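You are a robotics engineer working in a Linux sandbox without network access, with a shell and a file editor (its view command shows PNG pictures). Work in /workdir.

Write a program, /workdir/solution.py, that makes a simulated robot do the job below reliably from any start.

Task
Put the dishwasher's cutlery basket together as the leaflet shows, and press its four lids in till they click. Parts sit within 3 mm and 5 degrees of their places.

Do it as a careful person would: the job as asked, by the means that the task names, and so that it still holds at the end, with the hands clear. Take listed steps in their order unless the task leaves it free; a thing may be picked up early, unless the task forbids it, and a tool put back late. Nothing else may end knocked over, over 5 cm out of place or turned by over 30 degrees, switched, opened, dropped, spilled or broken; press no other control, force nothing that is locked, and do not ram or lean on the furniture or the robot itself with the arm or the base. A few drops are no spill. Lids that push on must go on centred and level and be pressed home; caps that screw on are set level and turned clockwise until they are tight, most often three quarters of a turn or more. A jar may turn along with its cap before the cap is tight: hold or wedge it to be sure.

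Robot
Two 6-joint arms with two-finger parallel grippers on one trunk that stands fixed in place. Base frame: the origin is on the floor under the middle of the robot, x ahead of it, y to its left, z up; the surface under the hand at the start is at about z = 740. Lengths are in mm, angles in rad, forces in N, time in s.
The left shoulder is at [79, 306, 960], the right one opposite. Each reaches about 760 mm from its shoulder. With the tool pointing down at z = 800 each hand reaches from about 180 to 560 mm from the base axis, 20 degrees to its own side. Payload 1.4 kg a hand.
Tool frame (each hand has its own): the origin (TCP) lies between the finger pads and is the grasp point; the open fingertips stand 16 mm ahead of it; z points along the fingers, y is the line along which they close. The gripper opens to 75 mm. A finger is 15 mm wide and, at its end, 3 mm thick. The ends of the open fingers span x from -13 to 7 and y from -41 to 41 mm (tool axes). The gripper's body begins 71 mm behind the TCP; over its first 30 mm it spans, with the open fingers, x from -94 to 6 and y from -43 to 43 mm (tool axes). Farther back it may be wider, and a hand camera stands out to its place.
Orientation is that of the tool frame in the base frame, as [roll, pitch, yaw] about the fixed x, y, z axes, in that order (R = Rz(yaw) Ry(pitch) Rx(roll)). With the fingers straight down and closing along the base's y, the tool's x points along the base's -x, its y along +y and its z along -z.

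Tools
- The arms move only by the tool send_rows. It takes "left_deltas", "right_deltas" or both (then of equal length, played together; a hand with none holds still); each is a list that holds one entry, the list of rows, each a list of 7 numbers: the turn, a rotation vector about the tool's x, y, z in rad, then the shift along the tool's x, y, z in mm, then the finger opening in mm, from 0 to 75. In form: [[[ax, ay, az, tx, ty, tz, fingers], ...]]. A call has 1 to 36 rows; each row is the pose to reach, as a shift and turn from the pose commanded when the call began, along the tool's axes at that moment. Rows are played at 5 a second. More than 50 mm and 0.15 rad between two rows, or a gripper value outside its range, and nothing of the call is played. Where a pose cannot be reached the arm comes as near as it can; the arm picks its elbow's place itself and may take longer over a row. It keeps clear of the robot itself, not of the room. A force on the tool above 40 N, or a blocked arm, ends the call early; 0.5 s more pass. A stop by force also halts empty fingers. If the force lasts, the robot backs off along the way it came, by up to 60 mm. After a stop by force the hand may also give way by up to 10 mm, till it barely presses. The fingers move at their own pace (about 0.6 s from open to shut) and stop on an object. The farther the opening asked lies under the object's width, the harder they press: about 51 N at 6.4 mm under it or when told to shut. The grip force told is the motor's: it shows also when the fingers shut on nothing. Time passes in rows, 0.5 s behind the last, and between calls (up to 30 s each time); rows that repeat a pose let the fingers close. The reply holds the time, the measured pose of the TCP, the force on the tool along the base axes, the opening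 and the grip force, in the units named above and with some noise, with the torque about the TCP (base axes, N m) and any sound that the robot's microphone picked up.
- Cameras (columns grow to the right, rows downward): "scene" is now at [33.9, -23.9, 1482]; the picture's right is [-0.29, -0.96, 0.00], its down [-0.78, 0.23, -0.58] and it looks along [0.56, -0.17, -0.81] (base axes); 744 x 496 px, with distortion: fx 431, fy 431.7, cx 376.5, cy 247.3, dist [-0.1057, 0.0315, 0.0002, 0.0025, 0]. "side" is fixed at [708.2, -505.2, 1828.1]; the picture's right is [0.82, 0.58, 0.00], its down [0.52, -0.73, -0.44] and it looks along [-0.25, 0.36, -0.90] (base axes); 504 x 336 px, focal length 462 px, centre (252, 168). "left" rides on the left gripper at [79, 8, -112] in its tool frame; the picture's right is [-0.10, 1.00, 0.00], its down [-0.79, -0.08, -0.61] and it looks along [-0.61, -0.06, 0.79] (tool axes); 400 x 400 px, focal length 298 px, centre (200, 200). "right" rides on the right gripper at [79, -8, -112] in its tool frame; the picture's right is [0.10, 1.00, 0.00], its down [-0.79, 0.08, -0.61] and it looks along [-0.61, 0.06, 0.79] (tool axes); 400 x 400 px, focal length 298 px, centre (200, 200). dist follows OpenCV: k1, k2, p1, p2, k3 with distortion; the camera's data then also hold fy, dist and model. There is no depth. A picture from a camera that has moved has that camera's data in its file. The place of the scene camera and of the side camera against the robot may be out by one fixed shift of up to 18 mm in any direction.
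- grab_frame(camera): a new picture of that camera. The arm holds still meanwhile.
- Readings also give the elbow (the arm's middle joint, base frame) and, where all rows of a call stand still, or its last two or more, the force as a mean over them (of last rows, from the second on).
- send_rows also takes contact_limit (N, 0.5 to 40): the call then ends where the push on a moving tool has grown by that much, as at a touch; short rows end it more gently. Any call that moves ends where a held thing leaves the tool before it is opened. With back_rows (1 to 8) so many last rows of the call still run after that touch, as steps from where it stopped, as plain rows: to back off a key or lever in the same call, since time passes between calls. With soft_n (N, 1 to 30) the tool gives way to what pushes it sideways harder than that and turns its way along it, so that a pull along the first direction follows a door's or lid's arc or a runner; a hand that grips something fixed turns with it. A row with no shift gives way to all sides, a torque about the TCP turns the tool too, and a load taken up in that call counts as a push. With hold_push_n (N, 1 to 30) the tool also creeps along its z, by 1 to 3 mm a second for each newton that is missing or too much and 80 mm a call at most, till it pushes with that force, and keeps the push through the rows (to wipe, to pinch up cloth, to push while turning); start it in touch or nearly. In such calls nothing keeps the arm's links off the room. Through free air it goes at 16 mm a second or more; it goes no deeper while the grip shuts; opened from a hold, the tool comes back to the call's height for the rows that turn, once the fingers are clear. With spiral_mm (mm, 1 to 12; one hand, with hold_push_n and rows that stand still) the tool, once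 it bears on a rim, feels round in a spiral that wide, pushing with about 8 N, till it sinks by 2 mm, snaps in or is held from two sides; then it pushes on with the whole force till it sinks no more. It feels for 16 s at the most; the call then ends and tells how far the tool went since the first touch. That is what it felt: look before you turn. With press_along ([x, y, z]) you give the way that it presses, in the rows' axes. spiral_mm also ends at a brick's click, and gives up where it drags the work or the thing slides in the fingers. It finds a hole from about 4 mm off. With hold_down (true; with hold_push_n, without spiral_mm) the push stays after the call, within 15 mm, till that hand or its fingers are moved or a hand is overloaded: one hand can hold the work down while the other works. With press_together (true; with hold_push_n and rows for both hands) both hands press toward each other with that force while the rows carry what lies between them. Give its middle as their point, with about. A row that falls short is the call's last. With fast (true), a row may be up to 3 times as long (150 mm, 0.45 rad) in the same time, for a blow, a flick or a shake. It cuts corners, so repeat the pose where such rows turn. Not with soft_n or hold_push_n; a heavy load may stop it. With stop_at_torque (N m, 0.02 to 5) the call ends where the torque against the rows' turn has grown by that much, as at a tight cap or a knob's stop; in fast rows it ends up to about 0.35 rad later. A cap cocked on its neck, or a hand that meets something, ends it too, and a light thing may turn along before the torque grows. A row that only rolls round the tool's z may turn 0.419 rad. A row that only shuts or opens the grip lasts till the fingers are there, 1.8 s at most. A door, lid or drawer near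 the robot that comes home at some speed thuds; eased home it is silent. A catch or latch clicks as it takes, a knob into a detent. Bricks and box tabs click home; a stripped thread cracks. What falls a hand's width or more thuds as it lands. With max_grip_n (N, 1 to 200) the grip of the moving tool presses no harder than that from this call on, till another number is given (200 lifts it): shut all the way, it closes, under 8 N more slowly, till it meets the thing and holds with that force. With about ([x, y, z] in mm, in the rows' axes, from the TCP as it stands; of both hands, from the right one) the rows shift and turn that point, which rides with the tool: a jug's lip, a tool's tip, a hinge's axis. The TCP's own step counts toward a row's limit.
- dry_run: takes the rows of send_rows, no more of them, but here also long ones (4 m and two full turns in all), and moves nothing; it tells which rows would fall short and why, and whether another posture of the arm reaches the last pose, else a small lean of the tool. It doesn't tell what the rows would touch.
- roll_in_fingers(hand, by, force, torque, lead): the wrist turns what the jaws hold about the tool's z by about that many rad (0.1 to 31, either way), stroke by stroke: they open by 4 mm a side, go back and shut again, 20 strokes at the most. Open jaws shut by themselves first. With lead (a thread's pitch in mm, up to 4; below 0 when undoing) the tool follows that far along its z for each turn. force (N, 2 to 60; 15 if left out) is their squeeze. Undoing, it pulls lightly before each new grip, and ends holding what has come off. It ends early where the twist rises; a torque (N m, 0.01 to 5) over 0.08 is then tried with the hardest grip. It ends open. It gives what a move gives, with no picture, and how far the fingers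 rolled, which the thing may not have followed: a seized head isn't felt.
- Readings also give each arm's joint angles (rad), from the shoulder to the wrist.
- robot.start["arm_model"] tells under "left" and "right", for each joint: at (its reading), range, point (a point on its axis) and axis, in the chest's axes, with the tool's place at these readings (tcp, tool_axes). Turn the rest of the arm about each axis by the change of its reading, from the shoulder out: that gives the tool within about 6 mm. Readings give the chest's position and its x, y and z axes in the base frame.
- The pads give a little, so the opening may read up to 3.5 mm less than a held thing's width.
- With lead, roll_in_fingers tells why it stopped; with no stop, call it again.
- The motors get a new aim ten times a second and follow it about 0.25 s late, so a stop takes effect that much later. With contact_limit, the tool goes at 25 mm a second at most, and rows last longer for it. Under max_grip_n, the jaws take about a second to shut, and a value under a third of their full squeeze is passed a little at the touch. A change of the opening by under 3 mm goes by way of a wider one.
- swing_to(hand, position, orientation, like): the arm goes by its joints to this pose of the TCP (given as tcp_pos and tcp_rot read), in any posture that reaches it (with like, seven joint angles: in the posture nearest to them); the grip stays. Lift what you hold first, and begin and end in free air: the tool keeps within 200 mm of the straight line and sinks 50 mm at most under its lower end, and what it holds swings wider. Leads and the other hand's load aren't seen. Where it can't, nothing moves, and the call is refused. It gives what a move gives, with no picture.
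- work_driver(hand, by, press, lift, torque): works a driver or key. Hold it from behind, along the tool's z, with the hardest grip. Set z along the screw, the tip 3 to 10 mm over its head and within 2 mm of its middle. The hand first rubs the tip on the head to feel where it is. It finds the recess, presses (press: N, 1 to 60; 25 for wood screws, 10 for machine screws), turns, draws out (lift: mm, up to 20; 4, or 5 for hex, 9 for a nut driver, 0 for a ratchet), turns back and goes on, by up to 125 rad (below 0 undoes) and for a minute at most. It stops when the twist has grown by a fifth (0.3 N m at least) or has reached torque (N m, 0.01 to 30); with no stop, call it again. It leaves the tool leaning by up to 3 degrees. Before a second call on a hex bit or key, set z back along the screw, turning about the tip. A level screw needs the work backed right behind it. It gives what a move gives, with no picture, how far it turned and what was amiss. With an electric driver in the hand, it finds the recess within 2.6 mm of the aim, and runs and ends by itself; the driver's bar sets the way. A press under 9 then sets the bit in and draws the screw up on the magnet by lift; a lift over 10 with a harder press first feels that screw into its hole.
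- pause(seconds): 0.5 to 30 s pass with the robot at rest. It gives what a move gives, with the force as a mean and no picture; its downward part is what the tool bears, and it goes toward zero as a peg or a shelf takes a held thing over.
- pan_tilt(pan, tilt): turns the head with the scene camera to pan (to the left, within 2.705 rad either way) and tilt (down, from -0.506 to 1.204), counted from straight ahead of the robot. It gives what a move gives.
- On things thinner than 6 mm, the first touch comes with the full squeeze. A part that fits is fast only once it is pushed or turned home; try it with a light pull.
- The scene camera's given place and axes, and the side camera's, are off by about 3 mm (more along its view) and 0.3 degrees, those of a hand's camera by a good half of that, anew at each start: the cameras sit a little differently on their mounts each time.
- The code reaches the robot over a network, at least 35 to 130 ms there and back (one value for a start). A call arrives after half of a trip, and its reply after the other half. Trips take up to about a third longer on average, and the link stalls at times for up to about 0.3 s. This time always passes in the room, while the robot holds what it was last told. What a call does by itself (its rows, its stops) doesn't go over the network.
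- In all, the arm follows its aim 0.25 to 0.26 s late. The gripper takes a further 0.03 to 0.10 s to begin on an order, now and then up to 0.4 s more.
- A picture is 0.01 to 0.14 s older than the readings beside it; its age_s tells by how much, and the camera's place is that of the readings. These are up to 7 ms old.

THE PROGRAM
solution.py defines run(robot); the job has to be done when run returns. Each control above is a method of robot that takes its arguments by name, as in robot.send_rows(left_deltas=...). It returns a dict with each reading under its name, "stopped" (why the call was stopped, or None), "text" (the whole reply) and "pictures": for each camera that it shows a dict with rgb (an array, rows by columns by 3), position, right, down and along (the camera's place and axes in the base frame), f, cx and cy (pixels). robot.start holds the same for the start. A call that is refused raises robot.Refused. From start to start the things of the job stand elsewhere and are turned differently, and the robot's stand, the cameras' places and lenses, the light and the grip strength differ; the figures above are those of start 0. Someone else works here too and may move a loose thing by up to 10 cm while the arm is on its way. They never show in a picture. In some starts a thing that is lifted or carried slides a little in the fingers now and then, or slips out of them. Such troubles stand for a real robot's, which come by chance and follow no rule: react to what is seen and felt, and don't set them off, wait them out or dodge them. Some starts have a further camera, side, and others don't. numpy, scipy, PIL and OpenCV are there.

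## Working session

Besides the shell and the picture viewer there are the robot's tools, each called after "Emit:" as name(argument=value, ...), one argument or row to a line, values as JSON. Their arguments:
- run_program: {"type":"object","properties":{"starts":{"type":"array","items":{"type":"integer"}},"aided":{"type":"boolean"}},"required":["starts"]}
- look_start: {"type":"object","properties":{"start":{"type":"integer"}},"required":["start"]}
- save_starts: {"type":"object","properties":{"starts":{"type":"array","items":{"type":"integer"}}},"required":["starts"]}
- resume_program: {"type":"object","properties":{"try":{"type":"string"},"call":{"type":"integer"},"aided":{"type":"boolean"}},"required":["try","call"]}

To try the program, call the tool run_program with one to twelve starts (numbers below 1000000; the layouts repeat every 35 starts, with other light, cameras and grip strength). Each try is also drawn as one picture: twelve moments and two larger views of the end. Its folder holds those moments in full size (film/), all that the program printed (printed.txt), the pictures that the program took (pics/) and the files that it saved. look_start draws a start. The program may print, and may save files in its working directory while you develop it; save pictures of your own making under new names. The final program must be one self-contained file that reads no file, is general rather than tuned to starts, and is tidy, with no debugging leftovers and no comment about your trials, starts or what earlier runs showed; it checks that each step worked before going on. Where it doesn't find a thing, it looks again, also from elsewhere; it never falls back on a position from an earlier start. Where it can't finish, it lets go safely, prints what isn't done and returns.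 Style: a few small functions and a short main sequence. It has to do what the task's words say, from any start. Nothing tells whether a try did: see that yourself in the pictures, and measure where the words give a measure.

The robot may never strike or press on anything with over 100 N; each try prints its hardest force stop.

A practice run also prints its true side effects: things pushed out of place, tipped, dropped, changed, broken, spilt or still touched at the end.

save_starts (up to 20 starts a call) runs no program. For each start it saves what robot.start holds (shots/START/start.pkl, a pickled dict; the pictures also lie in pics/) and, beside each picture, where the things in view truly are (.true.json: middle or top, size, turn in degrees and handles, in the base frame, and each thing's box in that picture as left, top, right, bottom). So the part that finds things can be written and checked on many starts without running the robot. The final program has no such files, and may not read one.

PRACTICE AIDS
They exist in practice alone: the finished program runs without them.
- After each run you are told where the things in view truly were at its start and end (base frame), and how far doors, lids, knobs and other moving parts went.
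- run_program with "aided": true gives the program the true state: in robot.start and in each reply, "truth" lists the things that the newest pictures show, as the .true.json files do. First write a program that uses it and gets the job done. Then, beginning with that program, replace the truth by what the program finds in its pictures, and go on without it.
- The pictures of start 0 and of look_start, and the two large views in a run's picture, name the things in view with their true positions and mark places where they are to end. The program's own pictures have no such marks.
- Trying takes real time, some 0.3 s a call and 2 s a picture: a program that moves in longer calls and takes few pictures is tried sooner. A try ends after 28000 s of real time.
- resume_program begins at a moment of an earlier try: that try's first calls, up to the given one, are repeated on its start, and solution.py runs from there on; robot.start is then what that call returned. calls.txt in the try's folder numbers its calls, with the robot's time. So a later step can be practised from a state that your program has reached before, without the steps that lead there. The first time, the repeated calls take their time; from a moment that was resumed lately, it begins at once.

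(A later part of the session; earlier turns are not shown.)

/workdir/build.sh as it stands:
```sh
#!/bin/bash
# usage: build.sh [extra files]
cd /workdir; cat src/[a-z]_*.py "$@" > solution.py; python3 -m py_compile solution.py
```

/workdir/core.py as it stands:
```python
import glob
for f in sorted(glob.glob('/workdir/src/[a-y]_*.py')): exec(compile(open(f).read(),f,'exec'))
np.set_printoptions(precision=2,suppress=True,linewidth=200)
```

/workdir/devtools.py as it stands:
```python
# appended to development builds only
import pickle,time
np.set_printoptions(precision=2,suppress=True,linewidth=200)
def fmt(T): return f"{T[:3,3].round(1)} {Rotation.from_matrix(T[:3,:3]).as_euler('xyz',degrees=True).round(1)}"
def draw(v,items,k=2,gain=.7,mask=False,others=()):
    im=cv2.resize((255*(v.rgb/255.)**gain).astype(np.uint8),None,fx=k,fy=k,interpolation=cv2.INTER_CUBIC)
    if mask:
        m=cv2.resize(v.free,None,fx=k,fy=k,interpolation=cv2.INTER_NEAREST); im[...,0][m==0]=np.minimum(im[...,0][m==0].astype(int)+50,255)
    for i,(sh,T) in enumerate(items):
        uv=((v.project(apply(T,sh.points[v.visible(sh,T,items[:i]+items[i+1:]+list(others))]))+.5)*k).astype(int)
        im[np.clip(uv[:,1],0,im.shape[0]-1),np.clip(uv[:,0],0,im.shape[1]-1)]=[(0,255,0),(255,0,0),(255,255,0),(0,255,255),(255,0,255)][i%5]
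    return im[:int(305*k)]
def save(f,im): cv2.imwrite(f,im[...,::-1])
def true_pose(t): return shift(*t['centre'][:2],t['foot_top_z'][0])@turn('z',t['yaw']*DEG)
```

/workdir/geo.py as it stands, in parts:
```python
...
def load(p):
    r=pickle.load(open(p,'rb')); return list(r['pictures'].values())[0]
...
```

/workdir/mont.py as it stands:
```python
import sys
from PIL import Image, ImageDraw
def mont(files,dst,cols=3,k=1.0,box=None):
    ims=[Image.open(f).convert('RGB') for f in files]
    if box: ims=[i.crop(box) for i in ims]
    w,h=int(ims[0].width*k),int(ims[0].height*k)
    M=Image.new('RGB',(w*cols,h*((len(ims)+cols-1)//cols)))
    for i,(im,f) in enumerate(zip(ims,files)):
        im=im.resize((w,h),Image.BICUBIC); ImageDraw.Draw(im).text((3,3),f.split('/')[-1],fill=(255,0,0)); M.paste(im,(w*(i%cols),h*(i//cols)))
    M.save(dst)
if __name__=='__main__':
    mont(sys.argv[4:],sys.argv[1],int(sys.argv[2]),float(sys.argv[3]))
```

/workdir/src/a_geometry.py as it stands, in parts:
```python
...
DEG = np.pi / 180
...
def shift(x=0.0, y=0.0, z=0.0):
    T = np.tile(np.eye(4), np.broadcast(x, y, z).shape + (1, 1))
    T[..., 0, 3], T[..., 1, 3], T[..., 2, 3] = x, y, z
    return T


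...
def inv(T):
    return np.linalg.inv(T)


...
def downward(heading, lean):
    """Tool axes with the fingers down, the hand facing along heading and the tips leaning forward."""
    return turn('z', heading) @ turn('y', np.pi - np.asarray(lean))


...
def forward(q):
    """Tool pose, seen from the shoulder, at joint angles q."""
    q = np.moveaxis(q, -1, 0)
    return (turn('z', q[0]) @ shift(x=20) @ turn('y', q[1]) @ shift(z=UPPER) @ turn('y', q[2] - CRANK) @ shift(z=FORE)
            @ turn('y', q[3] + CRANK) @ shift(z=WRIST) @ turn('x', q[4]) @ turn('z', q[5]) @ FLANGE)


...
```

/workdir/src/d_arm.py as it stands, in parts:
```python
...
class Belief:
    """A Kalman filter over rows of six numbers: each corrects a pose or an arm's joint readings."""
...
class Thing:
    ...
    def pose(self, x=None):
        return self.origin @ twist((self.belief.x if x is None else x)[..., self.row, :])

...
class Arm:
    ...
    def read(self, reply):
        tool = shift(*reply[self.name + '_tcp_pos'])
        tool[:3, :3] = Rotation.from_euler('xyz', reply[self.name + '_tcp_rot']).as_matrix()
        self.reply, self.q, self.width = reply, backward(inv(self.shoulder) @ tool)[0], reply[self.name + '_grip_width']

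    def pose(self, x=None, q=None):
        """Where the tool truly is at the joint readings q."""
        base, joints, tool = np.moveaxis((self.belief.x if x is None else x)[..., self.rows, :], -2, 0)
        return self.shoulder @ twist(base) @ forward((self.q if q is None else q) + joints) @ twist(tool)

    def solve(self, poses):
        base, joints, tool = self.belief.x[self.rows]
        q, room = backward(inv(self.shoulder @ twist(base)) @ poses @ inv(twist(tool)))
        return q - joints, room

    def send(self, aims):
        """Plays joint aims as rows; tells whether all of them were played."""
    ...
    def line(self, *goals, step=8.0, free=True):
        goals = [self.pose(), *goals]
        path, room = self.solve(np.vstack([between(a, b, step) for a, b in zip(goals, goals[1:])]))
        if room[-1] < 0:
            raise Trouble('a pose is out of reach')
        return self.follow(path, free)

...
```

```bash
cd /workdir; grep -v "^[0-9]* [a-z]* [a-z]* [a-z]* [0-9.]* [0-9.]* innov" runs/012_start11/printed.txt | grep -v '  held' | tail -70 | cut -c1-190
```

```text
[[   -0.01     0.03     0.01  -878.7  -1251.28  -880.11]
 [    3.87    -6.19     7.74   -16.54     2.93     4.01]
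 [   -3.82    -2.85     0.06  -693.46   584.88  1064.84]]
[[    0.06     0.12    -0.03 -2989.15  1210.77  -792.21]
 [  -11.6    -20.29    -7.36   -30.17     2.      26.94]
 [    1.85    -1.8      1.68  2868.3  -1916.34  1120.19]]
at [ 0.3  1.1 -0.7] [0.1 0.1 0.4]
width 1.9 [-0.1  0.1 -1.3] [0.2 0.3 0.3]
rel [ -3.2   2.2 107.9] [0.3 0.3 0.3] F [-2.8, 3.7, -1.1] None []
rel [-1.7 -1.3 95.5] [-0.2  0.2 -0.2] F [1.0, 0.5, 1.9] None []
rel [-0.4  0.3 95.1] [ 0.2 -0.1 -0. ] F [0.6, -1.3, 0.3] None []
rel [-0.5 -1.  84.8] [-0.3 -0.2 -0.2] F [-0.4, -1.9, 1.2] None []
rel [-0.7 -0.2 50.5] [-0.3  0.3  0.3] F [0.1, -1.1, 1.7] None []
rel [-0.1 -1.1 26.3] [-0.2 -0.2 -0. ] F [0.2, 0.0, 1.4] None []
rel [ 0.9 -1.2  2.8] [-0.2 -0.6 -0.1] F [-0.3, -0.2, 1.4] None []
at [ 1.   0.1 -0.1] [-0.2  0.3  0.2]
width 2.2 [ 1.  -0.3 -0.1] [-0.1  0.2  0.2]
rel [ -0.1   0.6 112.8] [-0.1 -0.1  0.3] F [-3.6, 6.3, -1.9] None []
rel [-0.4  0.7 95.7] [0.1 0.1 0. ] F [1.2, 0.1, -0.1] None []
rel [ 0.3 -0.3 95.5] [ 0.   0.1 -0.2] F [2.2, -2.0, 0.1] None []
rel [ 0.3 -0.4 86.2] [-0.  -0.1 -0. ] F [0.1, 0.7, 1.9] None []
rel [ 0.3 -0.6 50.2] [-0.  -0.3 -0.2] F [0.2, -0.4, 1.0] None []
rel [ 0.2 -0.3 25.7] [-0.2 -0.3 -0. ] F [-0.9, -0.6, 1.6] None []
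rel [ 1.3 -0.4  3. ] [-0.1 -0.2 -0. ] F [-0.5, 0.0, 2.3] None []
at [ 1.2  0.7 -0.3] [-0.1  0.2  0. ]
width 2.2 [ 1.6  0.4 -0.1] [-0.2  0.1  0.1]
rel [  2.1   4.2 113. ] [0.  0.  0.6] F [-0.8, 2.0, -0.8] None []
rel [-0.7  0.1 95.2] [0.1 0.1 0.3] F [-2.9, 4.3, -1.6] None []
rel [ 0.4 -1.5 98.8] [-0.3  0.  -0.1] F [1.5, -1.5, 0.1] None []
rel [ 0.2 -1.3 86.5] [-0.2  0.  -0. ] F [1.9, -3.3, 1.3] None []
rel [ 0.3  0.2 53.2] [ 0.2 -0.4 -0.1] F [-0.5, -1.2, 1.9] None []
rel [-0.2  0.6 27.7] [-0.1 -0.2  0.2] F [2.0, -4.1, 0.7] None []
rel [1.  0.3 4.6] [-0.  -0.4 -0.1] F [2.0, -3.3, 1.4] None []
at [ 0.1 -0.1 -0.2] [-0.1  0.4  0.1]
width 2.3 [0.6 0.1 0.9] [-0.2  0.1  0.1]
rel [ -4.4  -3.4 108.9] [-0.2  0.7 -0.4] F [-3.6, -1.5, -1.5] None []
rel [ 0.3 -0.1 95.9] [-0.   0.1 -0. ] F [1.9, -0.2, 0.1] None []
rel [-1.1  0.3 95.5] [ 0.   0.5 -0. ] F [-2.3, -1.2, -1.7] None []
rel [ 5.1 -2.4 88.4] [-0.5 -0.4  0.1] F [-1.0, -0.5, 1.4] None []
rel [16.2 -8.7 85.2] [-2.3 -3.5  0.5] F [0.3, -0.8, 15.0] None []
rel [ 18.6 -11.1  86.9] [-3.  -5.5 -0.3] F [-3.6, -4.2, 22.7] None []
rel [ 54.8 -55.5  93.8] [-12.1 -11.8   3.1] F [-4.7, -4.6, 20.2] None []
at [-10.5  -0.4 -32.5] [ 0.1  0.2 -0.4]
width 0.2 [-10.5  -0.2 -32.5] [ 0.1  0.1 -0.1]
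rel [ 1.4 -7.5 63. ] [0.1 1.1 1.2] F [-3.0, -1.6, -1.7] None []
rel [ 1.   1.8 11.3] [-0.4  0.7  2.6] F [2.9, 1.1, 0.3] None []
rel [ 0.   2.  13.4] [-2.1  0.5  2.1] F [-7.4, -3.3, -1.5] None []
rel [-2.2  0.1  0.9] [0.5 0.3 1.6] F [0.9, 0.2, 1.9] None []
2 rel [ 0.5  0.4 -1.2] [ 0.1 -0.1  0.1] F [2.6, 0.0, -0.3] None []
5 rel [-1.8  2.  -8.1] [0.5 0.3 0. ] F [-2.1, -0.9, 1.7] None []
8 rel [ 0.6  0.3 -7.7] [ 0.1  0.1 -0.1] F [1.7, 0.0, 0.9] None []
12 rel [ -1.6   0.1 -14.9] [0.4 0.2 0.1] F [-0.9, -0.4, 0.4] None []
16 rel [ -0.5   1.4 -18. ] [0.1 0.2 0. ] F [4.1, 1.8, 0.4] None []
20 rel [ -1.3   1.1 -22.5] [ 0.1  0.1 -0.1] F [-3.8, -1.6, 1.0] None []
rel [ -1.2  -0.8 -21.5] [1.7 1.  1.2] F [-3.8, -1.6, 1.0] None []
at [-0.2  0.2  0.3] [-0.   0.   0.1]
width 6.0 [-1.   0.1 -0.1] [-0.   0.   0.2]
rel [ 0.7 -7.7 64.7] [1.7 0.7 0.2] F [-1.5, -0.7, 0.5] None []
rel [-0.7  0.4 13.4] [ 1.8 -0.4  0.2] F [1.0, 1.4, 0.9] None []
rel [-0.9  0.3 13.7] [0.1 0.4 0.2] F [-3.0, -1.4, -1.5] None []
rel [-4.6  5.2 12.3] [1.5 0.9 0.4] F [1.1, 1.0, 8.3] None []
2 rel [-4.2  6.3 12.2] [1.7 1.2 0. ] F [-1.3, -1.1, 8.6] None []
5 rel [-5.9  7.2 11.8] [2.1 1.4 0.2] F [-0.9, -0.6, 8.9] None []
8 rel [-5.6  8.  11.4] [2.2 1.5 0.2] F [-1.6, -1.0, 11.7] None []
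12 rel [-6.5  9.  10.9] [2.6 1.8 0. ] F [-1.3, -0.1, 12.3] None []
16 rel [-8.6 12.8 10. ] [3.5 2.4 0.1] F [-3.1, -0.2, 13.3] None []
20 rel [-9.9 13.4  9.8] [3.8 2.5 0.2] F [-3.3, -3.1, 14.0] None []
rel [-10.1  13.6   9.6] [3.2 2.9 0.2] F [-3.3, -3.1, 14.0] None []
```

```bash
cd /workdir; grep -n -A22 "pick right stand" runs/012_start11/printed.txt | head -30 | cut -c1-150; python3 mont.py v/m.png 2 1 runs/012_start11/o{38,41,42,58}.png
```

```text
111:37 pick right stand 33.5 0.98 innov [ 2.  -2.3 -0.3] [-0.1 -0.1 -0.4] now [-0.2 -2.3 -0. ] [-0.   0.  -0.3]
112:38 pick right stand 34.7 1.0 innov [ 0.5  0.5 -0.4] [-0.   0.   0.1] now [-0.1 -1.9 -0. ] [-0.   0.  -0.2]
113-at [ 0.1 -0.1 -0.2] [-0.1  0.4  0.1]
114-width 2.3 [0.6 0.1 0.9] [-0.2  0.1  0.1]
115-  held 1.9 0.21 [-0.2  0.3 -0.2] [0.1 0.2 0. ] sd [ 0.72  9.1   0.68 14.12  0.93 22.61]
116-39 over right basket 37.4 0.27 innov [-1.9 -4.2 -0.7] [-0.3  0.4  0.3] now [1.4 1.9 0.5] [-0.1 -0.1 -0.5]
117-rel [ -4.4  -3.4 108.9] [-0.2  0.7 -0.4] F [-3.6, -1.5, -1.5] None []
118-  held 1.8 0.19 [-0.5 -0.6 -0.4] [-0.1  0.2  0. ] sd [ 0.73  9.8   0.69 14.87  0.92 22.96]
119-40 hover right basket 45.5 0.31 innov [ 0.1  0.2 -0.6] [-0.2  0.3 -0.1] now [1.7 2.2 0.5] [-0.1 -0.1 -0.6]
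120-rel [ 0.3 -0.1 95.9] [-0.   0.1 -0. ] F [1.9, -0.2, 0.1] None []
121-  held 1.7 0.18 [-0.6 -0.3 -0.5] [-0.1  0.2 -0. ] sd [ 0.73  9.78  0.68 14.83  0.91 22.65]
122-41 hover right basket 45.4 0.3 innov [ 0.3  0.6 -0.3] [-0.2  0.2 -0. ] now [2.2 2.7 0.5] [-0.1 -0.1 -0.6]
123-rel [-1.1  0.3 95.5] [ 0.   0.5 -0. ] F [-2.3, -1.2, -1.7] None []
124-  held 2.0 0.2 [-0.8  0.6 -0.8] [ 0.3  0.5 -0.1] sd [ 0.72  9.48  0.66 14.31  0.89 21.87]
125-42 entry right basket 56.0 0.37 innov [-0.8 -0.7 -0.6] [-0.4  0.4  0. ] now [2.1 2.5 0.5] [-0.2 -0.1 -0.6]
126-rel [ 5.1 -2.4 88.4] [-0.5 -0.4  0.1] F [-1.0, -0.5, 1.4] None []
127-  held 1.1 0.11 [-0.   0.  -0.1] [0.1 0.  0.1] sd [ 0.73 10.46  0.68 15.52  0.9  23.1 ]
128-43 down right basket 52.0 0.32 innov [ 0.4 -0.2 -1.8] [-0.1  0.1  0.1] now [3.2 2.7 0.4] [-0.2 -0.  -0.5]
129-rel [16.2 -8.7 85.2] [-2.3 -3.5  0.5] F [0.3, -0.8, 15.0] None []
130-  held 2.3 0.25 [0.8 0.9 0.7] [ 0.1 -0.4  0. ] sd [ 0.73  9.71  0.68 14.59  0.91 22.35]
131-44 down right basket 44.8 0.28 innov [-2.  -0.  -2.5] [-0.1  0.1  0.1] now [2.6 3.1 0.3] [-0.2 -0.  -0.4]
132-rel [ 18.6 -11.1  86.9] [-3.  -5.5 -0.3] F [-3.6, -4.2, 22.7] None []
133-  held 1.3 0.14 [ 1.8 -0.4  1.4] [-0.1 -0.8  0. ] sd [ 0.77 10.87  0.72 15.98  0.95 23.75]
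134-45 down right basket 4.8 0.03 innov [ 2.2  3.6 -0.2] [-0.1  0.3  1.1] now [2.6 3.1 0.3] [-0.2 -0.  -0.4]
```

View /workdir/v/m.png

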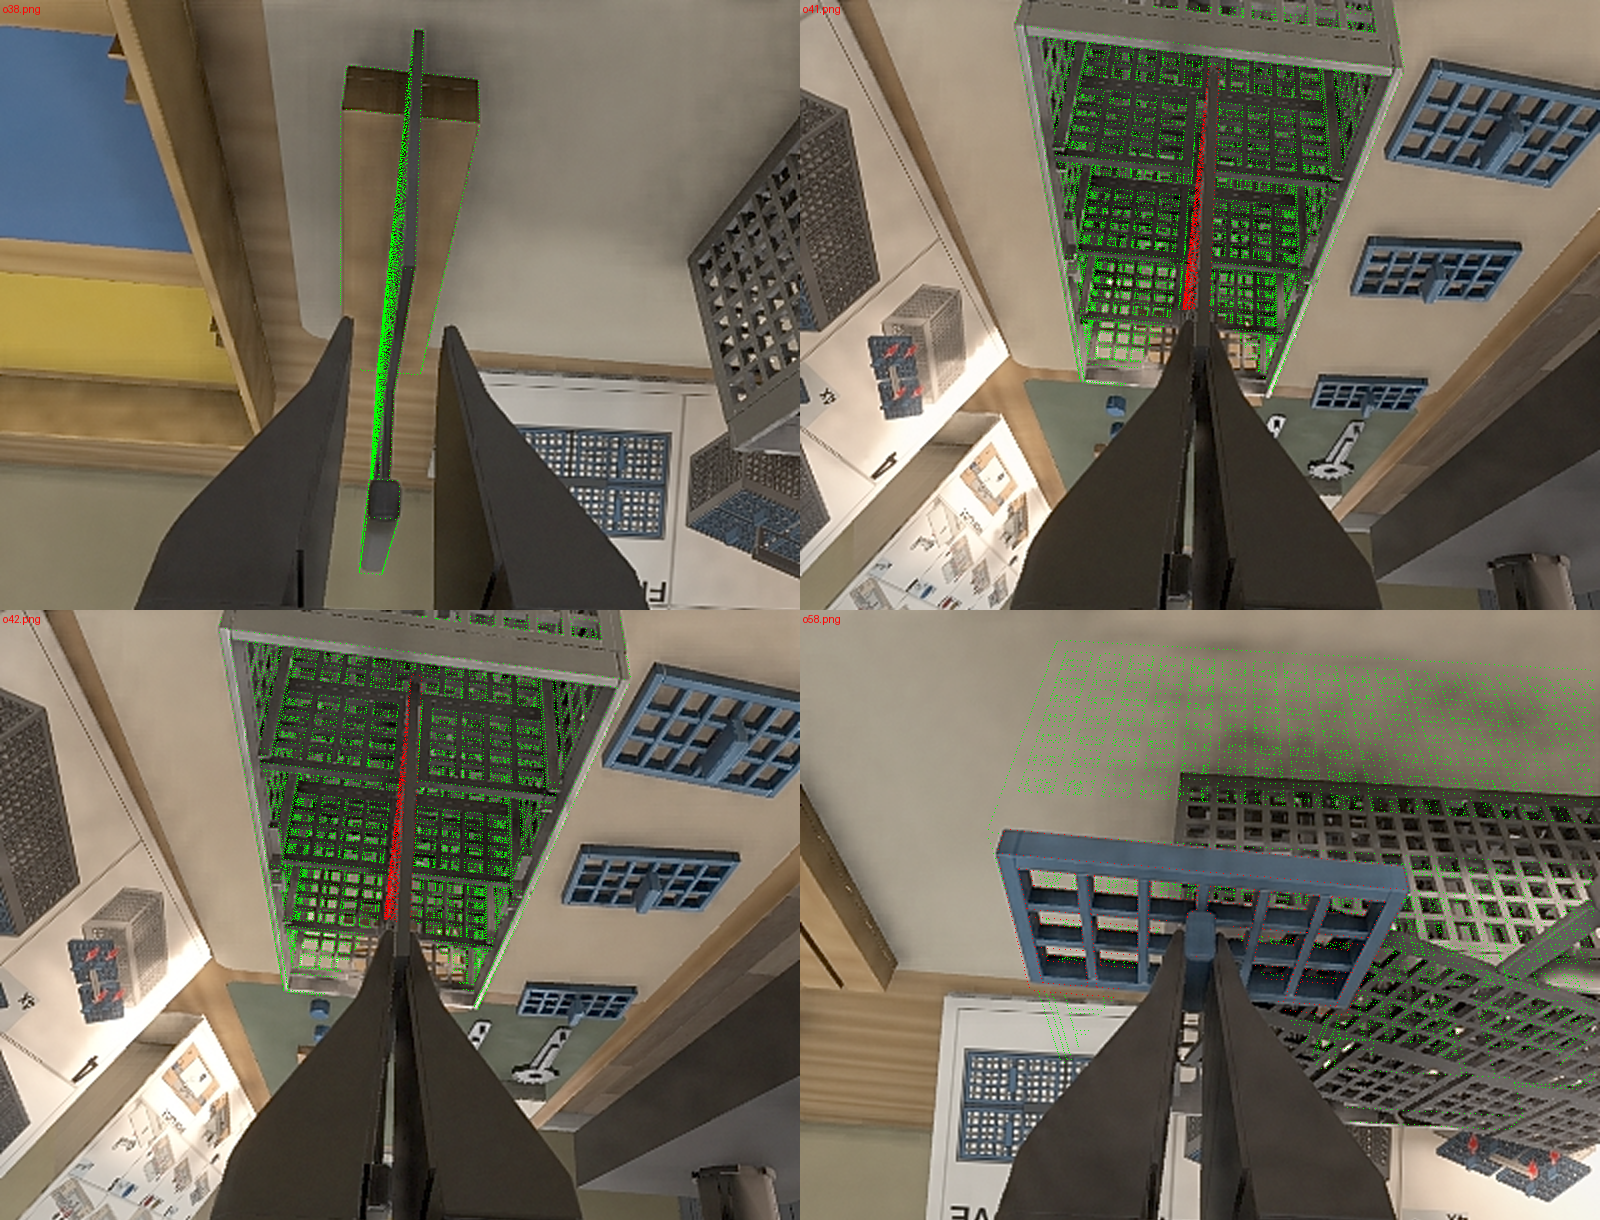

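```bash
cd /workdir; cat > t4.py <<'E'
from core import *
import pickle
def jac(q):
    T=forward(q);D=forward(q+np.eye(6)*1e-6)
    return np.c_[Rotation.from_matrix(D[:,:3,:3]@T[:3,:3].T).as_rotvec(),(D[:,:3,3]-T[:3,3])/1000].T/1e-6
for s in(24,3):
    L=pickle.load(open(f'runs/009_start{s}/log.pkl','rb'))
    A=[];b=[]
    for tag,c,m,t,F,_ in L:
        if tag!='still': continue
        W=inv(jac(m).T)[3:]
        A.append(np.c_[W*(c-m),np.eye(3)]);b.append(F)
    A=np.vstack(A);b=np.ravel(b)
    x=np.linalg.lstsq(A,b,rcond=None)[0]
    print(x,(A@x-b).std(),b.std(),np.sqrt(np.diag(inv(A.T@A)))*(A@x-b).std())
E
python3 t4.py; cat runs/012_start11/calls.txt | sed -n 1,12p | cut -c1-200; ls runs/012_start11 | grep -v "^o[0-9]"
```

```text
[-46.57 -34.73 -18.02  39.94  48.84  -4.99   0.39  -0.14  -0.1 ] 1.324600951406492 1.940169839004629 [22.94  3.05  3.47  5.31 62.16 19.03  0.19  0.18  0.17]
[-42.14 -42.77 -23.37  26.34  28.59  -8.62   0.52  -0.23   0.05] 1.1747074048739437 2.0682468755569774 [23.26  2.78  3.05  4.98 48.2  15.91  0.16  0.17  0.15]
1 4.4 s send_rows
2 7.2 s send_rows
3 10.9 s send_rows
4 11.0 s grab_frame
5 15.6 s send_rows
6 15.7 s grab_frame
7 21.8 s send_rows
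8 21.9 s grab_frame
9 25.5 s send_rows
10 29.1 s send_rows
11 29.3 s grab_frame
12 32.9 s send_rows
calls.txt
film
film.png
pics
printed.txt
solution.py
```

```bash
cd /workdir; cat > exp2.py <<'E'
def run(robot):
    B=Belief();a=Arm(robot,B,'left',1);log=[]
    def note(tag):
        r=a.reply;log.append((tag,a.aim.copy(),a.q.copy(),r['left_ft_force'],r['left_wrist_torque'],r['time']))
        print(tag,fmt(a.pose()),r['left_ft_force'],r['left_wrist_torque'],((a.aim-a.q)*1e3).round(),r['stopped'],[l for l in r['text'].split('\n') if not l.startswith(('time','left','right','chest','head'))])
    a.opening=0
    G=lambda z:shift(315,60,z)@downward(-30*DEG,15*DEG)
    a.line(G(900),step=25);a.line(G(790),step=15);note('hover')
    for z in range(780,700,-10):
        a.send(np.array([a.solve(G(z))[0]]*4));note('down')
        if a.reply['left_ft_force'][2]>14: break
    base=a.aim.copy();rng=np.random.default_rng(0)
    for i in range(40):
        d=rng.uniform(-1,1,6)*[.02,.02,.03,.04,.04,.04]
        a.send(np.array([base+d]*3));note('rand')
    a.line(G(790));a.line(G(770));note('up')
    for n in (5,10,20):
        v=(inv(a.pose())[:3,:3]@[0,0,-1]).tolist()
        a.read(robot.send_rows(left_deltas=[[[0,0,0,0,0,0,0]]*15],hold_push_n=n,press_along=v));note(f'push{n}')
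    pickle.dump(log,open('log.pkl','wb'))
E
./build.sh devtools.py exp2.py
```

```text
(no output)
```

Emit:
run_program(
  starts=[24,59],
  aided=true,
)

```text
start 24: the program ran to its end; ended at 78 s after 55 calls; force stops 0; side effects: none; picture: runs/013_start24/film.png
truly, at the start (base frame, mm): dishwasher cutlery basket middle [615.0, -19.0, 787.0], turned 20.0 degrees; basket divider middle [553.0, 218.0, 787.0], turned 0.0 degrees; basket divider middle [553.0, 178.0, 787.0], turned 0.0 degrees; basket divider middle [553.0, 138.0, 787.0], turned 0.0 degrees; basket handle middle [545.0, -178.0, 813.0], turned 14.0 degrees; slotted basket lid middle [435.0, 283.0, 751.0], turned -60.0 degrees; slotted basket lid middle [421.0, 127.0, 751.0], turned -171.0 degrees; slotted basket lid middle [437.0, -26.0, 751.0], turned -90.0 degrees; slotted basket lid middle [399.0, -173.0, 751.0], turned -105.0 degrees; toothed window arm middle [424.0, 430.0, 746.0], turned -88.0 degrees; gear cover middle [428.0, 601.0, 752.0], turned -90.0 degrees; handle stand middle [545.0, -178.0, 751.0], turned 14.0 degrees; toothed window arm middle [508.0, 430.0, 746.0], turned -93.0 degrees; bronze foot bearing middle [525.0, 556.0, 746.0], turned -90.0 degrees; thumb nut middle [525.0, 616.0, 747.0], turned -90.0 degrees; spacer ring middle [600.0, 411.0, 744.0], turned -90.0 degrees
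truly, at the end (base frame, mm): dishwasher cutlery basket middle [615.0, -19.0, 787.0], turned 20.0 degrees; basket divider middle [553.0, 218.0, 787.0], turned 0.0 degrees; basket divider middle [553.0, 178.0, 787.0], turned 0.0 degrees; basket divider middle [553.0, 138.0, 787.0], turned 0.0 degrees; basket handle middle [545.0, -178.0, 813.0], turned 14.0 degrees; slotted basket lid middle [435.0, 283.0, 751.0], turned -60.0 degrees; slotted basket lid middle [421.0, 127.0, 751.0], turned -171.0 degrees; slotted basket lid middle [437.0, -26.0, 751.0], turned -90.0 degrees; slotted basket lid middle [399.0, -173.0, 751.0], turned -105.0 degrees; divider stand middle [553.0, 178.0, 751.0], turned 0.0 degrees; handle stand middle [545.0, -178.0, 751.0], turned 14.0 degrees; toothed window arm middle [424.0, 430.0, 746.0], turned -88.0 degrees; spacer ring middle [600.0, 353.0, 744.0], turned -90.0 degrees; toothed window arm middle [508.0, 430.0, 746.0], turned -93.0 degrees
, -1.8, -0.7] [0.04, -0.04, -0.05] [  6. -10.   2.  10.   6.  -0.] None []
rand [317.3  59.6 710.1] [179.5  14.8 148.8] [-1.8, 2.6, 1.5] [-0.07, 0.04, 0.02] [ -4.  10. -12.  12.  -4.   6.] None []
rand [315.1  54.8 710.9] [179.1  15.3 148. ] [-0.1, -0.4, 0.3] [-0.01, 0.0, -0.06] [ -1. -10. -10.   4.  -6.  -0.] None []
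rand [317.9  65.4 707.5] [179.5  15.8 150.6] [0.6, -2.7, -2.0] [0.04, 0.01, -0.02] [  6. -14.   1.  -3.   2.  -8.] None []
rand [313.3  67.9 704.9] [178.8  14.8 148.7] [-1.2, 1.8, 2.7] [-0.04, -0.05, 0.02] [-4. 13. -7.  9. -6.  3.] None []
rand [311.4  69.9 706.8] [179.   13.1 152. ] [0.9, -0.6, -1.9] [-0.03, -0.01, -0.04] [  5.  -7. -11.  11.   1.   1.] None []
rand [305.7  68.2 706.2] [-179.4   12.1  149.5] [0.5, -0.6, 0.5] [0.0, -0.04, 0.03] [6. 4. 6. 3. 9. 4.] None []
rand [315.4  59.  710.8] [-178.8   14.3  152. ] [-0.1, 0.0, -2.6] [0.0, 0.04, -0.04] [  5. -13.  -9.  -4.   1.  -2.] None []
rand [313.8  65.6 708.1] [178.9  14.4 150. ] [0.2, -0.3, 3.1] [0.04, 0.04, 0.0] [-6. 13. -1. -0. -8.  2.] None []
rand [308.5  75.9 705. ] [177.5  13.7 148.9] [2.1, -1.0, -3.0] [0.0, 0.05, 0.02] [ -2. -14.  -9.  12.  -7.   2.] None []
rand [321.4  56.5 711.1] [-178.9   16.3  151.8] [-1.8, 1.0, 0.4] [0.04, -0.01, 0.0] [ 8.  4. -8. -2.  6. -6.] None []
rand [312.4  64.8 705.7] [-179.9   15.4  149.6] [1.9, 0.6, 0.2] [0.04, 0.07, 0.0] [-2.  5. -6.  7. -3.  8.] None []
rand [317.8  56.4 712.1] [178.8  15.8 149.5] [-1.0, 2.6, -1.0] [-0.06, 0.02, -0.05] [  0.  -4. -15.  15.  -8.  -4.] None []
rand [302.8  66.2 706.6] [-178.8   12.7  151.7] [0.5, -1.4, -0.1] [0.02, -0.02, -0.06] [11. -0.  1.  9.  9. -2.] None []
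rand [301.2  63.  707.2] [-179.9   13.1  150.6] [0.2, 2.0, -0.4] [-0.02, 0.01, -0.03] [ -1. -15.   2.  -4.  -3.   2.] None []
rand [310.5  64.6 707.7] [179.8  14.3 148.9] [-0.8, -0.8, -1.1] [0.01, 0.01, 0.04] [ 7. -6. -4.  2. -3.  5.] None []
rand [313.3  56.2 711.6] [179.6  14.9 147.3] [-0.6, 2.0, 0.3] [-0.12, -0.04, 0.03] [-2.  4. -9. 13. -3.  7.] None []
up [314.2  60.2 769.6] [180.   14.9 150. ] [0.0, -0.7, 1.2] [0.05, 0.04, -0.01] [ 7.  8.  5. -8.  6.  6.] None []
push5 [314.1  61.8 722.4] [180.   14.8 150. ] [0.3, -0.2, 1.9] [0.1, 0.01, 0.0] [   4. -130.  -20.  154.    5.    3.] None []
push10 [312.6  62.  697.8] [180.   14.5 150. ] [-6.2, 3.5, 13.4] [-0.31, -0.69, 0.1] [   6. -210.  -18.  227.    5.    5.] None []
push20 [312.6  62.  697.3] [179.9  14.5 150. ] [-10.0, 6.8, 22.8] [-0.53, -1.37, 0.17] [   6. -212.  -18.  228.    6.    6.] None []

start 59: the program ran to its end; ended at 78 s after 55 calls; force stops 0; side effects: none; picture: runs/013_start59/film.png
truly, at the start (base frame, mm): dishwasher cutlery basket middle [615.0, -18.0, 787.0], turned 20.0 degrees; basket divider middle [553.0, 218.0, 787.0], turned 0.0 degrees; basket divider middle [553.0, 178.0, 787.0], turned 0.0 degrees; basket divider middle [553.0, 138.0, 787.0], turned 0.0 degrees; basket handle middle [545.0, -178.0, 813.0], turned 14.0 degrees; slotted basket lid middle [435.0, 283.0, 751.0], turned -60.0 degrees; slotted basket lid middle [421.0, 127.0, 751.0], turned -171.0 degrees; slotted basket lid middle [437.0, -25.0, 751.0], turned -90.0 degrees; slotted basket lid middle [399.0, -173.0, 751.0], turned -105.0 degrees; toothed window arm middle [423.0, 430.0, 746.0], turned -88.0 degrees; gear cover middle [428.0, 601.0, 752.0], turned -90.0 degrees; toothed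 window arm middle [507.0, 430.0, 746.0], turned -93.0 degrees; handle stand middle [545.0, -178.0, 751.0], turned 14.0 degrees; bronze foot bearing middle [525.0, 556.0, 746.0], turned -90.0 degrees; thumb nut middle [525.0, 616.0, 747.0], turned -90.0 degrees; spacer ring middle [600.0, 411.0, 744.0], turned -90.0 degrees
truly, at the end (base frame, mm): dishwasher cutlery basket middle [615.0, -18.0, 787.0], turned 20.0 degrees; basket divider middle [553.0, 218.0, 787.0], turned 0.0 degrees; basket divider middle [553.0, 178.0, 787.0], turned 0.0 degrees; basket divider middle [553.0, 138.0, 787.0], turned 0.0 degrees; basket handle middle [545.0, -178.0, 813.0], turned 14.0 degrees; slotted basket lid middle [435.0, 283.0, 751.0], turned -60.0 degrees; slotted basket lid middle [421.0, 127.0, 751.0], turned -171.0 degrees; slotted basket lid middle [437.0, -25.0, 751.0], turned -90.0 degrees; slotted basket lid middle [399.0, -173.0, 751.0], turned -105.0 degrees; divider stand middle [553.0, 178.0, 751.0], turned 0.0 degrees; handle stand middle [545.0, -178.0, 751.0], turned 14.0 degrees; toothed window arm middle [423.0, 430.0, 746.0], turned -88.0 degrees; spacer ring middle [600.0, 353.0, 744.0], turned -90.0 degrees; toothed window arm middle [507.0, 430.0, 746.0], turned -93.0 degrees
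1.9] [0.02, -0.05, -0.04] [  6. -12.   4.   6.   7.  -3.] None []
rand [317.9  58.3 710.6] [179.3  14.6 148.6] [-0.4, 1.5, 2.1] [-0.05, 0.0, 0.05] [-1.  6.  0. -1. -1.  6.] None []
rand [317.3  53.4 711.2] [179.1  15.4 148. ] [2.0, -0.9, -1.6] [0.01, 0.06, -0.02] [ -3. -13.  -0.  -0.  -6.  -2.] None []
rand [318.6  65.5 707.8] [179.6  15.9 150.8] [1.4, -1.3, -2.8] [0.07, 0.01, -0.02] [  4. -14.   1.  -2.   0.  -6.] None []
rand [312.8  68.1 704.6] [178.8  14.5 148.7] [-0.8, 2.6, 2.7] [0.0, -0.03, 0.0] [-4. 11. -3.  1. -7.  4.] None []
rand [312.1  68.9 707.7] [179.   13.  151.8] [-0.2, 0.3, -0.9] [-0.04, -0.02, -0.01] [ 6. -8. -3.  2. -1. -2.] None []
rand [304.3  68.7 706. ] [-179.2   11.9  149.7] [-0.1, -0.6, 1.4] [0.03, -0.01, 0.02] [6. 5. 2. 3. 6. 7.] None []
rand [314.1  59.3 709.8] [-178.6   14.   151.7] [0.4, -0.2, -2.1] [-0.01, 0.0, -0.04] [  4. -16. -10.  -4.  -6.  -7.] None []
rand [315.1  64.5 708.2] [178.7  14.6 150.1] [0.0, 0.9, 2.2] [-0.03, 0.03, 0.02] [-4. 11.  3. -0. -3.  5.] None []
rand [309.3  74.  705.4] [177.5  13.5 149.1] [1.0, -1.5, -2.5] [-0.07, 0.03, 0.03] [  0. -19.   3.  -0.  -6.   9.] None []
rand [320.2  58.3 709.9] [-178.7   15.8  152.2] [-1.5, -0.4, 0.3] [0.0, -0.14, -0.01] [ 4.  1. -9. -6.  1. -3.] None []
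rand [313.5  64.  706.4] [179.8  15.3 149.3] [0.7, -1.0, 0.8] [0.0, 0.04, -0.04] [-0.  3.  4. -4.  1.  5.] None []
rand [319.1  57.  712.5] [178.6  15.7 149.8] [1.1, 0.0, -1.9] [-0.04, 0.0, -0.03] [-2. -5. -9.  7. -4. -1.] None []
rand [301.4  68.9 705.5] [-178.8   12.1  151.8] [0.4, -0.8, -0.1] [0.05, -0.03, -0.02] [ 6. -3.  0.  2.  6. -4.] None []
rand [300.5  63.7 707.8] [-179.7   13.1  150.7] [2.8, -1.8, -4.1] [-0.01, 0.03, -0.02] [ -2. -11.  -4.  -1.  -7.   1.] None []
rand [308.8  66.2 708.6] [179.6  13.8 148.9] [-0.6, 0.7, -0.8] [0.03, 0.02, -0.01] [  7.  -3.  -4. -11.  -2.   6.] None []
rand [312.1  58.  711.7] [179.7  14.6 147.5] [-0.4, 1.0, 1.2] [-0.03, 0.0, 0.04] [ -5.   7. -13.  10.  -5.   8.] None []
up [314.6  59.5 770.8] [-179.9   14.9  150. ] [0.6, -0.6, 1.8] [0.06, 0.03, 0.04] [  5.  12.   6. -10.   4.   0.] None []
push5 [315.1  59.2 723.7] [-179.9   14.9  150.1] [-0.4, -0.3, 0.6] [0.03, 0.0, 0.0] [   5. -129.  -14.  150.    5.    2.] None []
push10 [312.5  59.8 697.9] [-179.6   14.5  150.1] [-5.9, 4.3, 12.6] [-0.3, -0.72, 0.06] [   6. -210.  -17.  228.   -2.    3.] None []
push20 [312.3  60.  697.2] [179.9  14.5 150.1] [-10.7, 7.6, 23.4] [-0.49, -1.44, 0.15] [  10. -213.  -15.  227.    7.    7.] None []
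```

```bash
cd /workdir; for s in 24 59; do grep -v rand runs/013_start$s/printed.txt | cut -c1-220; done; cat > t4.py <<'E'
from core import *
import pickle
def jac(q):
    T=forward(q);D=forward(q+np.eye(6)*1e-6)
    return np.c_[Rotation.from_matrix(D[:,:3,:3]@T[:3,:3].T).as_rotvec(),(D[:,:3,3]-T[:3,3])/1000].T/1e-6
for s in(24,59):
    L=[l for l in pickle.load(open(f'runs/013_start{s}/log.pkl','rb')) if l[0] in('rand','down')]
    tau=np.array([-jac(l[2]).T@np.r_[l[4],l[3]] for l in L]);d=np.array([l[1]-l[2] for l in L])
    for j in range(6):
        k=np.polyfit(d[:,j],tau[:,j],1);print(j,k,(np.polyval(k,d[:,j])-tau[:,j]).std(),d[:,j].std())
E
python3 t4.py
```

```text
hover [313.9  60.4 788.4] [179.9  14.5 150. ] [1.8, -0.8, 0.3] [0.0, 0.03, -0.02] [ -4.   4.   9. -11.  -4.  -4.] None []
down [315.8  59.6 783.3] [-179.9   15.   150.2] [-0.3, -0.1, 2.3] [0.06, 0.03, 0.01] [ -1.   6.   7. -13.  -1.   2.] None []
down [316.5  58.3 773.1] [-179.8   15.3  150.2] [-0.1, -0.8, 1.6] [0.0, 0.05, -0.01] [-0.  6.  7. -7. -1.  3.] None []
down [316.4  58.5 763.6] [-179.8   15.3  150.2] [0.3, 0.6, 2.2] [0.02, 0.02, 0.01] [-1.  8.  6. -8. -1.  3.] None []
down [315.9  59.5 753.6] [-179.8   15.3  150.3] [-1.6, 0.7, 2.9] [0.08, 0.07, 0.05] [-2. 11. -0. -5. -2.  3.] None []
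down [316.   58.6 744.2] [-179.8   15.4  150.2] [0.2, -0.8, 1.9] [0.05, 0.06, 0.0] [ 0. 13.  1. -6. -1.  4.] None []
down [315.5  58.8 733.7] [-179.8   15.3  150.2] [-1.1, -0.4, 1.2] [0.0, 0.0, 0.02] [ 0. 12. -0. -6. -1.  4.] None []
down [315.6  58.2 723.9] [-179.8   15.3  150.2] [-0.4, -0.4, 1.3] [0.03, 0.05, 0.01] [ 2. 11.  2. -7. -1.  5.] None []
down [315.2  58.5 713.3] [-179.8   15.3  150.2] [-0.3, 0.6, 1.5] [0.04, 0.05, -0.01] [ 2. 11. -1. -4. -1.  5.] None []
up [314.2  60.2 769.6] [180.   14.9 150. ] [0.0, -0.7, 1.2] [0.05, 0.04, -0.01] [ 7.  8.  5. -8.  6.  6.] None []
push5 [314.1  61.8 722.4] [180.   14.8 150. ] [0.3, -0.2, 1.9] [0.1, 0.01, 0.0] [   4. -130.  -20.  154.    5.    3.] None []
push10 [312.6  62.  697.8] [180.   14.5 150. ] [-6.2, 3.5, 13.4] [-0.31, -0.69, 0.1] [   6. -210.  -18.  227.    5.    5.] None []
push20 [312.6  62.  697.3] [179.9  14.5 150. ] [-10.0, 6.8, 22.8] [-0.53, -1.37, 0.17] [   6. -212.  -18.  228.    6.    6.] None []
hover [314.5  60.9 789.4] [179.9  15.  150.1] [-0.2, -0.5, 1.1] [0.04, 0.05, 0.0] [ 2. 11. -0. -3. -5.  6.] None []
down [315.1  58.5 783.5] [-180.    15.3  150. ] [-0.1, 0.1, 1.2] [0.02, 0.05, 0.01] [ 3.  9.  3. -7.  1.  3.] None []
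down [315.8  58.1 773.9] [-180.    15.4  150. ] [1.3, -0.6, 1.0] [0.02, 0.01, 0.0] [ 3. 10.  4. -7.  2.  2.] None []
down [315.1  58.5 763.5] [-180.    15.3  150. ] [0.8, -0.6, 1.5] [0.07, 0.04, 0.03] [ 3. 10.  2. -7.  1.  3.] None []
down [315.3  58.1 753.9] [-180.    15.3  150. ] [-0.7, -0.6, 2.4] [0.03, 0.05, 0.0] [ 4. 10.  3. -9.  2.  3.] None []
down [316.   58.2 743.5] [-180.    15.3  150.1] [0.3, 0.1, 2.1] [0.01, 0.04, 0.0] [ 2.  8.  5. -8.  2.  4.] None []
down [315.9  57.9 733.8] [-180.    15.4  150.1] [-1.0, 0.1, 1.7] [0.08, 0.02, 0.02] [ 3. 10.  3. -6.  3.  5.] None []
down [315.6  57.8 723.8] [180.   15.3 150. ] [-0.4, -1.2, 1.7] [0.03, 0.01, 0.02] [ 4. 10.  4. -9.  3.  4.] None []
down [315.2  57.9 713.2] [180.   15.3 150. ] [0.5, -0.5, 0.5] [0.06, 0.04, 0.0] [ 5.  9.  2. -6.  3.  4.] None []
up [314.6  59.5 770.8] [-179.9   14.9  150. ] [0.6, -0.6, 1.8] [0.06, 0.03, 0.04] [  5.  12.   6. -10.   4.   0.] None []
push5 [315.1  59.2 723.7] [-179.9   14.9  150.1] [-0.4, -0.3, 0.6] [0.03, 0.0, 0.0] [   5. -129.  -14.  150.    5.    2.] None []
push10 [312.5  59.8 697.9] [-179.6   14.5  150.1] [-5.9, 4.3, 12.6] [-0.3, -0.72, 0.06] [   6. -210.  -17.  228.   -2.    3.] None []
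push20 [312.3  60.  697.2] [179.9  14.5 150.1] [-10.7, 7.6, 23.4] [-0.49, -1.44, 0.15] [  10. -213.  -15.  227.    7.    7.] None []
0 [43.22 -0.06] 0.2418438435296136 0.004033886212582106
1 [26.38  0.05] 0.3409582306927659 0.00980454320006781
2 [50.61  0.14] 0.44886313489906043 0.00595801278160442
3 [-1.15 -0.03] 0.31770105165359946 0.007199765498142304
4 [-2.29 -0.02] 0.13492628905670548 0.0047480457127475765
5 [ 4.03 -0.01] 0.05070728061148517 0.004369419492951831
0 [42.06 -0.06] 0.1952711970400548 0.0038533478790085188
1 [38.85  0.04] 0.3309094144601544 0.009888011246407449
2 [66.25  0.06] 0.48882989728958187 0.004765315767905377
3 [13.43  0.06] 0.3199136447406579 0.005893746565038613
4 [-3.32 -0.01] 0.1193035594556644 0.004186249603574271
5 [ 4.5 -0. ] 0.04135787379024241 0.004283375104439674
```

```bash
cd /workdir; sed -i 's/shift(315,60,z)/shift(410,50,z)/; s/range(780,700,-10)/range(780,690,-5)/; s/^        print(tag,fmt/        if tag!="rand" and (tag!="down" or r["left_ft_force"][2]>3): print(tag,fmt/' exp2.py; ./build.sh devtools.py exp2.py
```

```text
(no output)
```

Emit:
run_program(
  starts=[3,38],
  aided=true,
)

```text
start 3: the program ran to its end; ended at 88 s after 59 calls; force stops 0; side effects: none; picture: runs/014_start3/film.png
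truly, at the start (base frame, mm): dishwasher cutlery basket middle [560.0, -35.0, 787.0], turned -89.0 degrees; basket divider middle [541.0, 187.0, 787.0], turned 0.0 degrees; basket divider middle [541.0, 147.0, 787.0], turned 0.0 degrees; basket divider middle [542.0, 107.0, 787.0], turned 0.0 degrees; basket handle middle [545.0, -310.0, 813.0], turned -6.0 degrees; slotted basket lid middle [397.0, 180.0, 751.0], turned 28.0 degrees; slotted basket lid middle [300.0, 26.0, 751.0], turned -88.0 degrees; slotted basket lid middle [423.0, -98.0, 751.0], turned -92.0 degrees; slotted basket lid middle [323.0, -163.0, 751.0], turned -75.0 degrees; gear cover middle [328.0, 501.0, 752.0], turned -90.0 degrees; toothed window arm middle [324.0, 330.0, 746.0], turned -88.0 degrees; bronze foot bearing middle [425.0, 456.0, 746.0], turned -90.0 degrees; toothed window arm middle [408.0, 330.0, 746.0], turned -93.0 degrees; thumb nut middle [425.0, 516.0, 747.0], turned -90.0 degrees; spacer ring middle [500.0, 311.0, 744.0], turned -90.0 degrees; gear top plate middle [328.0, 701.0, 748.0], turned -92.0 degrees
truly, at the end (base frame, mm): dishwasher cutlery basket middle [560.0, -35.0, 787.0], turned -89.0 degrees; basket divider middle [541.0, 187.0, 787.0], turned 0.0 degrees; basket divider middle [541.0, 147.0, 787.0], turned 0.0 degrees; basket divider middle [542.0, 107.0, 787.0], turned 0.0 degrees; basket handle middle [545.0, -310.0, 813.0], turned -6.0 degrees; slotted basket lid middle [397.0, 180.0, 751.0], turned 28.0 degrees; slotted basket lid middle [300.0, 26.0, 751.0], turned -88.0 degrees; slotted basket lid middle [423.0, -98.0, 751.0], turned -92.0 degrees; slotted basket lid middle [323.0, -163.0, 751.0], turned -75.0 degrees; divider stand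 middle [541.0, 147.0, 751.0], turned 0.0 degrees; spacer ring middle [500.0, 311.0, 744.0], turned -90.0 degrees; toothed window arm middle [408.0, 330.0, 746.0], turned -93.0 degrees; track shoe middle [560.0, 311.0, 746.0], turned -90.0 degrees; toothed window arm middle [324.0, 330.0, 746.0], turned -88.0 degrees; leaflet middle [754.0, -28.0, 873.0], turned -96.0 degrees; handle stand middle [545.0, -310.0, 751.0], turned -6.0 degrees
hover [410.1  49.8 790.9] [-179.9   15.   150.2] [0.0, 0.0, 3.0] [0.01, 0.01, 0.01] [ 3. 12.  7. -6. -2.  9.] None []
down [412.4  47.4 757. ] [-179.8   15.6  150.2] [0.0, 0.4, 3.1] [0.01, 0.0, -0.01] [  1.  13.   9. -11.  -2.   3.] None []
down [412.2  47.2 756.7] [-179.8   15.6  150.2] [-0.7, 0.1, 5.2] [0.0, 0.05, -0.01] [  1.  24.  11. -24.  -1.   4.] None []
down [412.6  47.6 756.4] [-179.8   15.6  150.2] [-1.8, 2.1, 7.5] [0.05, 0.01, 0.05] [  0.  34.  13. -37.  -2.   3.] None []
down [412.4  47.3 756.1] [-179.8   15.6  150.2] [-2.3, 2.3, 9.6] [0.07, 0.06, 0.0] [  1.  46.  15. -50.  -2.   3.] None []
down [412.4  47.2 755.7] [-179.8   15.6  150.2] [-4.1, 3.1, 11.7] [0.02, 0.05, -0.03] [  1.  57.  16. -63.  -2.   4.] None []
down [412.2  46.9 755.4] [-179.8   15.6  150.2] [-5.4, 3.1, 14.4] [-0.01, 0.04, 0.03] [  2.  69.  17. -75.  -1.   4.] None []
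up [409.5  50.2 770.4] [179.9  14.9 150. ] [-0.4, -0.3, 1.4] [0.09, 0.0, 0.01] [ 5. 12.  6. -8.  6. -5.] None []
push5 [409.7  50.2 756.3] [179.9  15.  150. ] [-1.8, 0.6, 7.3] [0.11, 0.06, 0.0] [  5. -18.  -6.  36.   6.  -5.] None []
push10 [410.   50.3 755.8] [179.9  15.  150. ] [-3.0, 1.7, 12.7] [0.09, 0.01, 0.04] [  4. -19.  -5.  37.   6.  -6.] None []
push20 [409.8  49.8 754.4] [179.9  14.7 150. ] [-6.6, 4.9, 21.0] [0.08, 0.03, -0.03] [  5. -27.   2.  32.   6.  -5.] None []

start 38: the program ran to its end; ended at 87 s after 59 calls; force stops 0; side effects: none; picture: runs/014_start38/film.png
truly, at the start (base frame, mm): dishwasher cutlery basket middle [560.0, -34.0, 787.0], turned -89.0 degrees; basket divider middle [541.0, 187.0, 787.0], turned 0.0 degrees; basket divider middle [541.0, 147.0, 787.0], turned 0.0 degrees; basket divider middle [542.0, 107.0, 787.0], turned 0.0 degrees; basket handle middle [545.0, -309.0, 813.0], turned -6.0 degrees; slotted basket lid middle [396.0, 180.0, 751.0], turned 28.0 degrees; slotted basket lid middle [300.0, 27.0, 751.0], turned -88.0 degrees; slotted basket lid middle [423.0, -98.0, 751.0], turned -92.0 degrees; slotted basket lid middle [323.0, -163.0, 751.0], turned -75.0 degrees; gear cover middle [328.0, 501.0, 752.0], turned -90.0 degrees; toothed window arm middle [323.0, 330.0, 746.0], turned -88.0 degrees; bronze foot bearing middle [425.0, 456.0, 746.0], turned -90.0 degrees; toothed window arm middle [407.0, 330.0, 746.0], turned -93.0 degrees; thumb nut middle [425.0, 516.0, 747.0], turned -90.0 degrees; spacer ring middle [500.0, 311.0, 744.0], turned -90.0 degrees; gear top plate middle [328.0, 701.0, 748.0], turned -92.0 degrees
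truly, at the end (base frame, mm): dishwasher cutlery basket middle [560.0, -34.0, 787.0], turned -89.0 degrees; basket divider middle [541.0, 187.0, 787.0], turned 0.0 degrees; basket divider middle [541.0, 147.0, 787.0], turned 0.0 degrees; basket divider middle [542.0, 107.0, 787.0], turned 0.0 degrees; basket handle middle [545.0, -309.0, 813.0], turned -6.0 degrees; slotted basket lid middle [396.0, 180.0, 751.0], turned 28.0 degrees; slotted basket lid middle [300.0, 27.0, 751.0], turned -88.0 degrees; slotted basket lid middle [423.0, -98.0, 751.0], turned -92.0 degrees; slotted basket lid middle [323.0, -163.0, 751.0], turned -75.0 degrees; divider stand middle [541.0, 147.0, 751.0], turned 0.0 degrees; spacer ring middle [500.0, 311.0, 744.0], turned -90.0 degrees; toothed window arm middle [407.0, 330.0, 746.0], turned -93.0 degrees; track shoe middle [560.0, 311.0, 746.0], turned -90.0 degrees; toothed window arm middle [323.0, 330.0, 746.0], turned -88.0 degrees; leaflet middle [754.0, -28.0, 873.0], turned -96.0 degrees; handle stand middle [545.0, -309.0, 751.0], turned -6.0 degrees
hover [410.8  50.2 789.8] [-179.9   15.2  150.1] [-0.1, -0.8, 1.6] [0.03, 0.05, 0.01] [ 1. 12.  3.  3. -5.  3.] None []
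down [412.1  48.8 756.8] [-179.9   15.4  150.1] [-2.3, 0.2, 5.2] [-0.03, -0.01, -0.02] [ -1.  25.  10. -27.  -1.   1.] None []
down [411.9  48.5 756.3] [-179.9   15.4  150.1] [-2.6, 2.1, 7.6] [0.01, 0.0, 0.01] [ -0.  35.  12. -40.  -0.   2.] None []
down [411.8  48.3 756. ] [-179.9   15.4  150.1] [-3.2, 2.3, 10.8] [0.03, 0.06, 0.0] [  0.  47.  13. -52.  -0.   2.] None []
down [411.8  48.2 755.8] [-179.9   15.4  150.1] [-3.4, 2.8, 12.7] [0.03, 0.06, -0.01] [  1.  58.  15. -66.  -0.   2.] None []
down [412.1  48.6 755.5] [-179.9   15.3  150.1] [-4.0, 4.5, 14.5] [0.05, 0.05, 0.02] [ -1.  68.  18. -81.  -1.   1.] None []
up [407.5  51.1 770. ] [179.9  14.4 150. ] [0.7, -0.4, 0.7] [0.04, 0.02, -0.03] [  3.  13.   4. -12.   3.  -3.] None []
push5 [408.5  50.2 756.5] [179.9  14.5 150. ] [-2.1, 1.9, 8.1] [0.04, 0.02, -0.03] [  4. -19.  -0.  27.   3.  -2.] None []
push10 [408.5  50.4 755.6] [179.9  14.5 150. ] [-4.4, 2.9, 12.1] [0.0, 0.02, -0.01] [  3. -21.  -2.  30.   3.  -3.] None []
push20 [408.6  50.3 754.4] [179.9  14.2 150. ] [-7.6, 4.7, 21.2] [0.03, 0.04, 0.02] [  3. -28.   6.  24.   3.  -3.] None []
```

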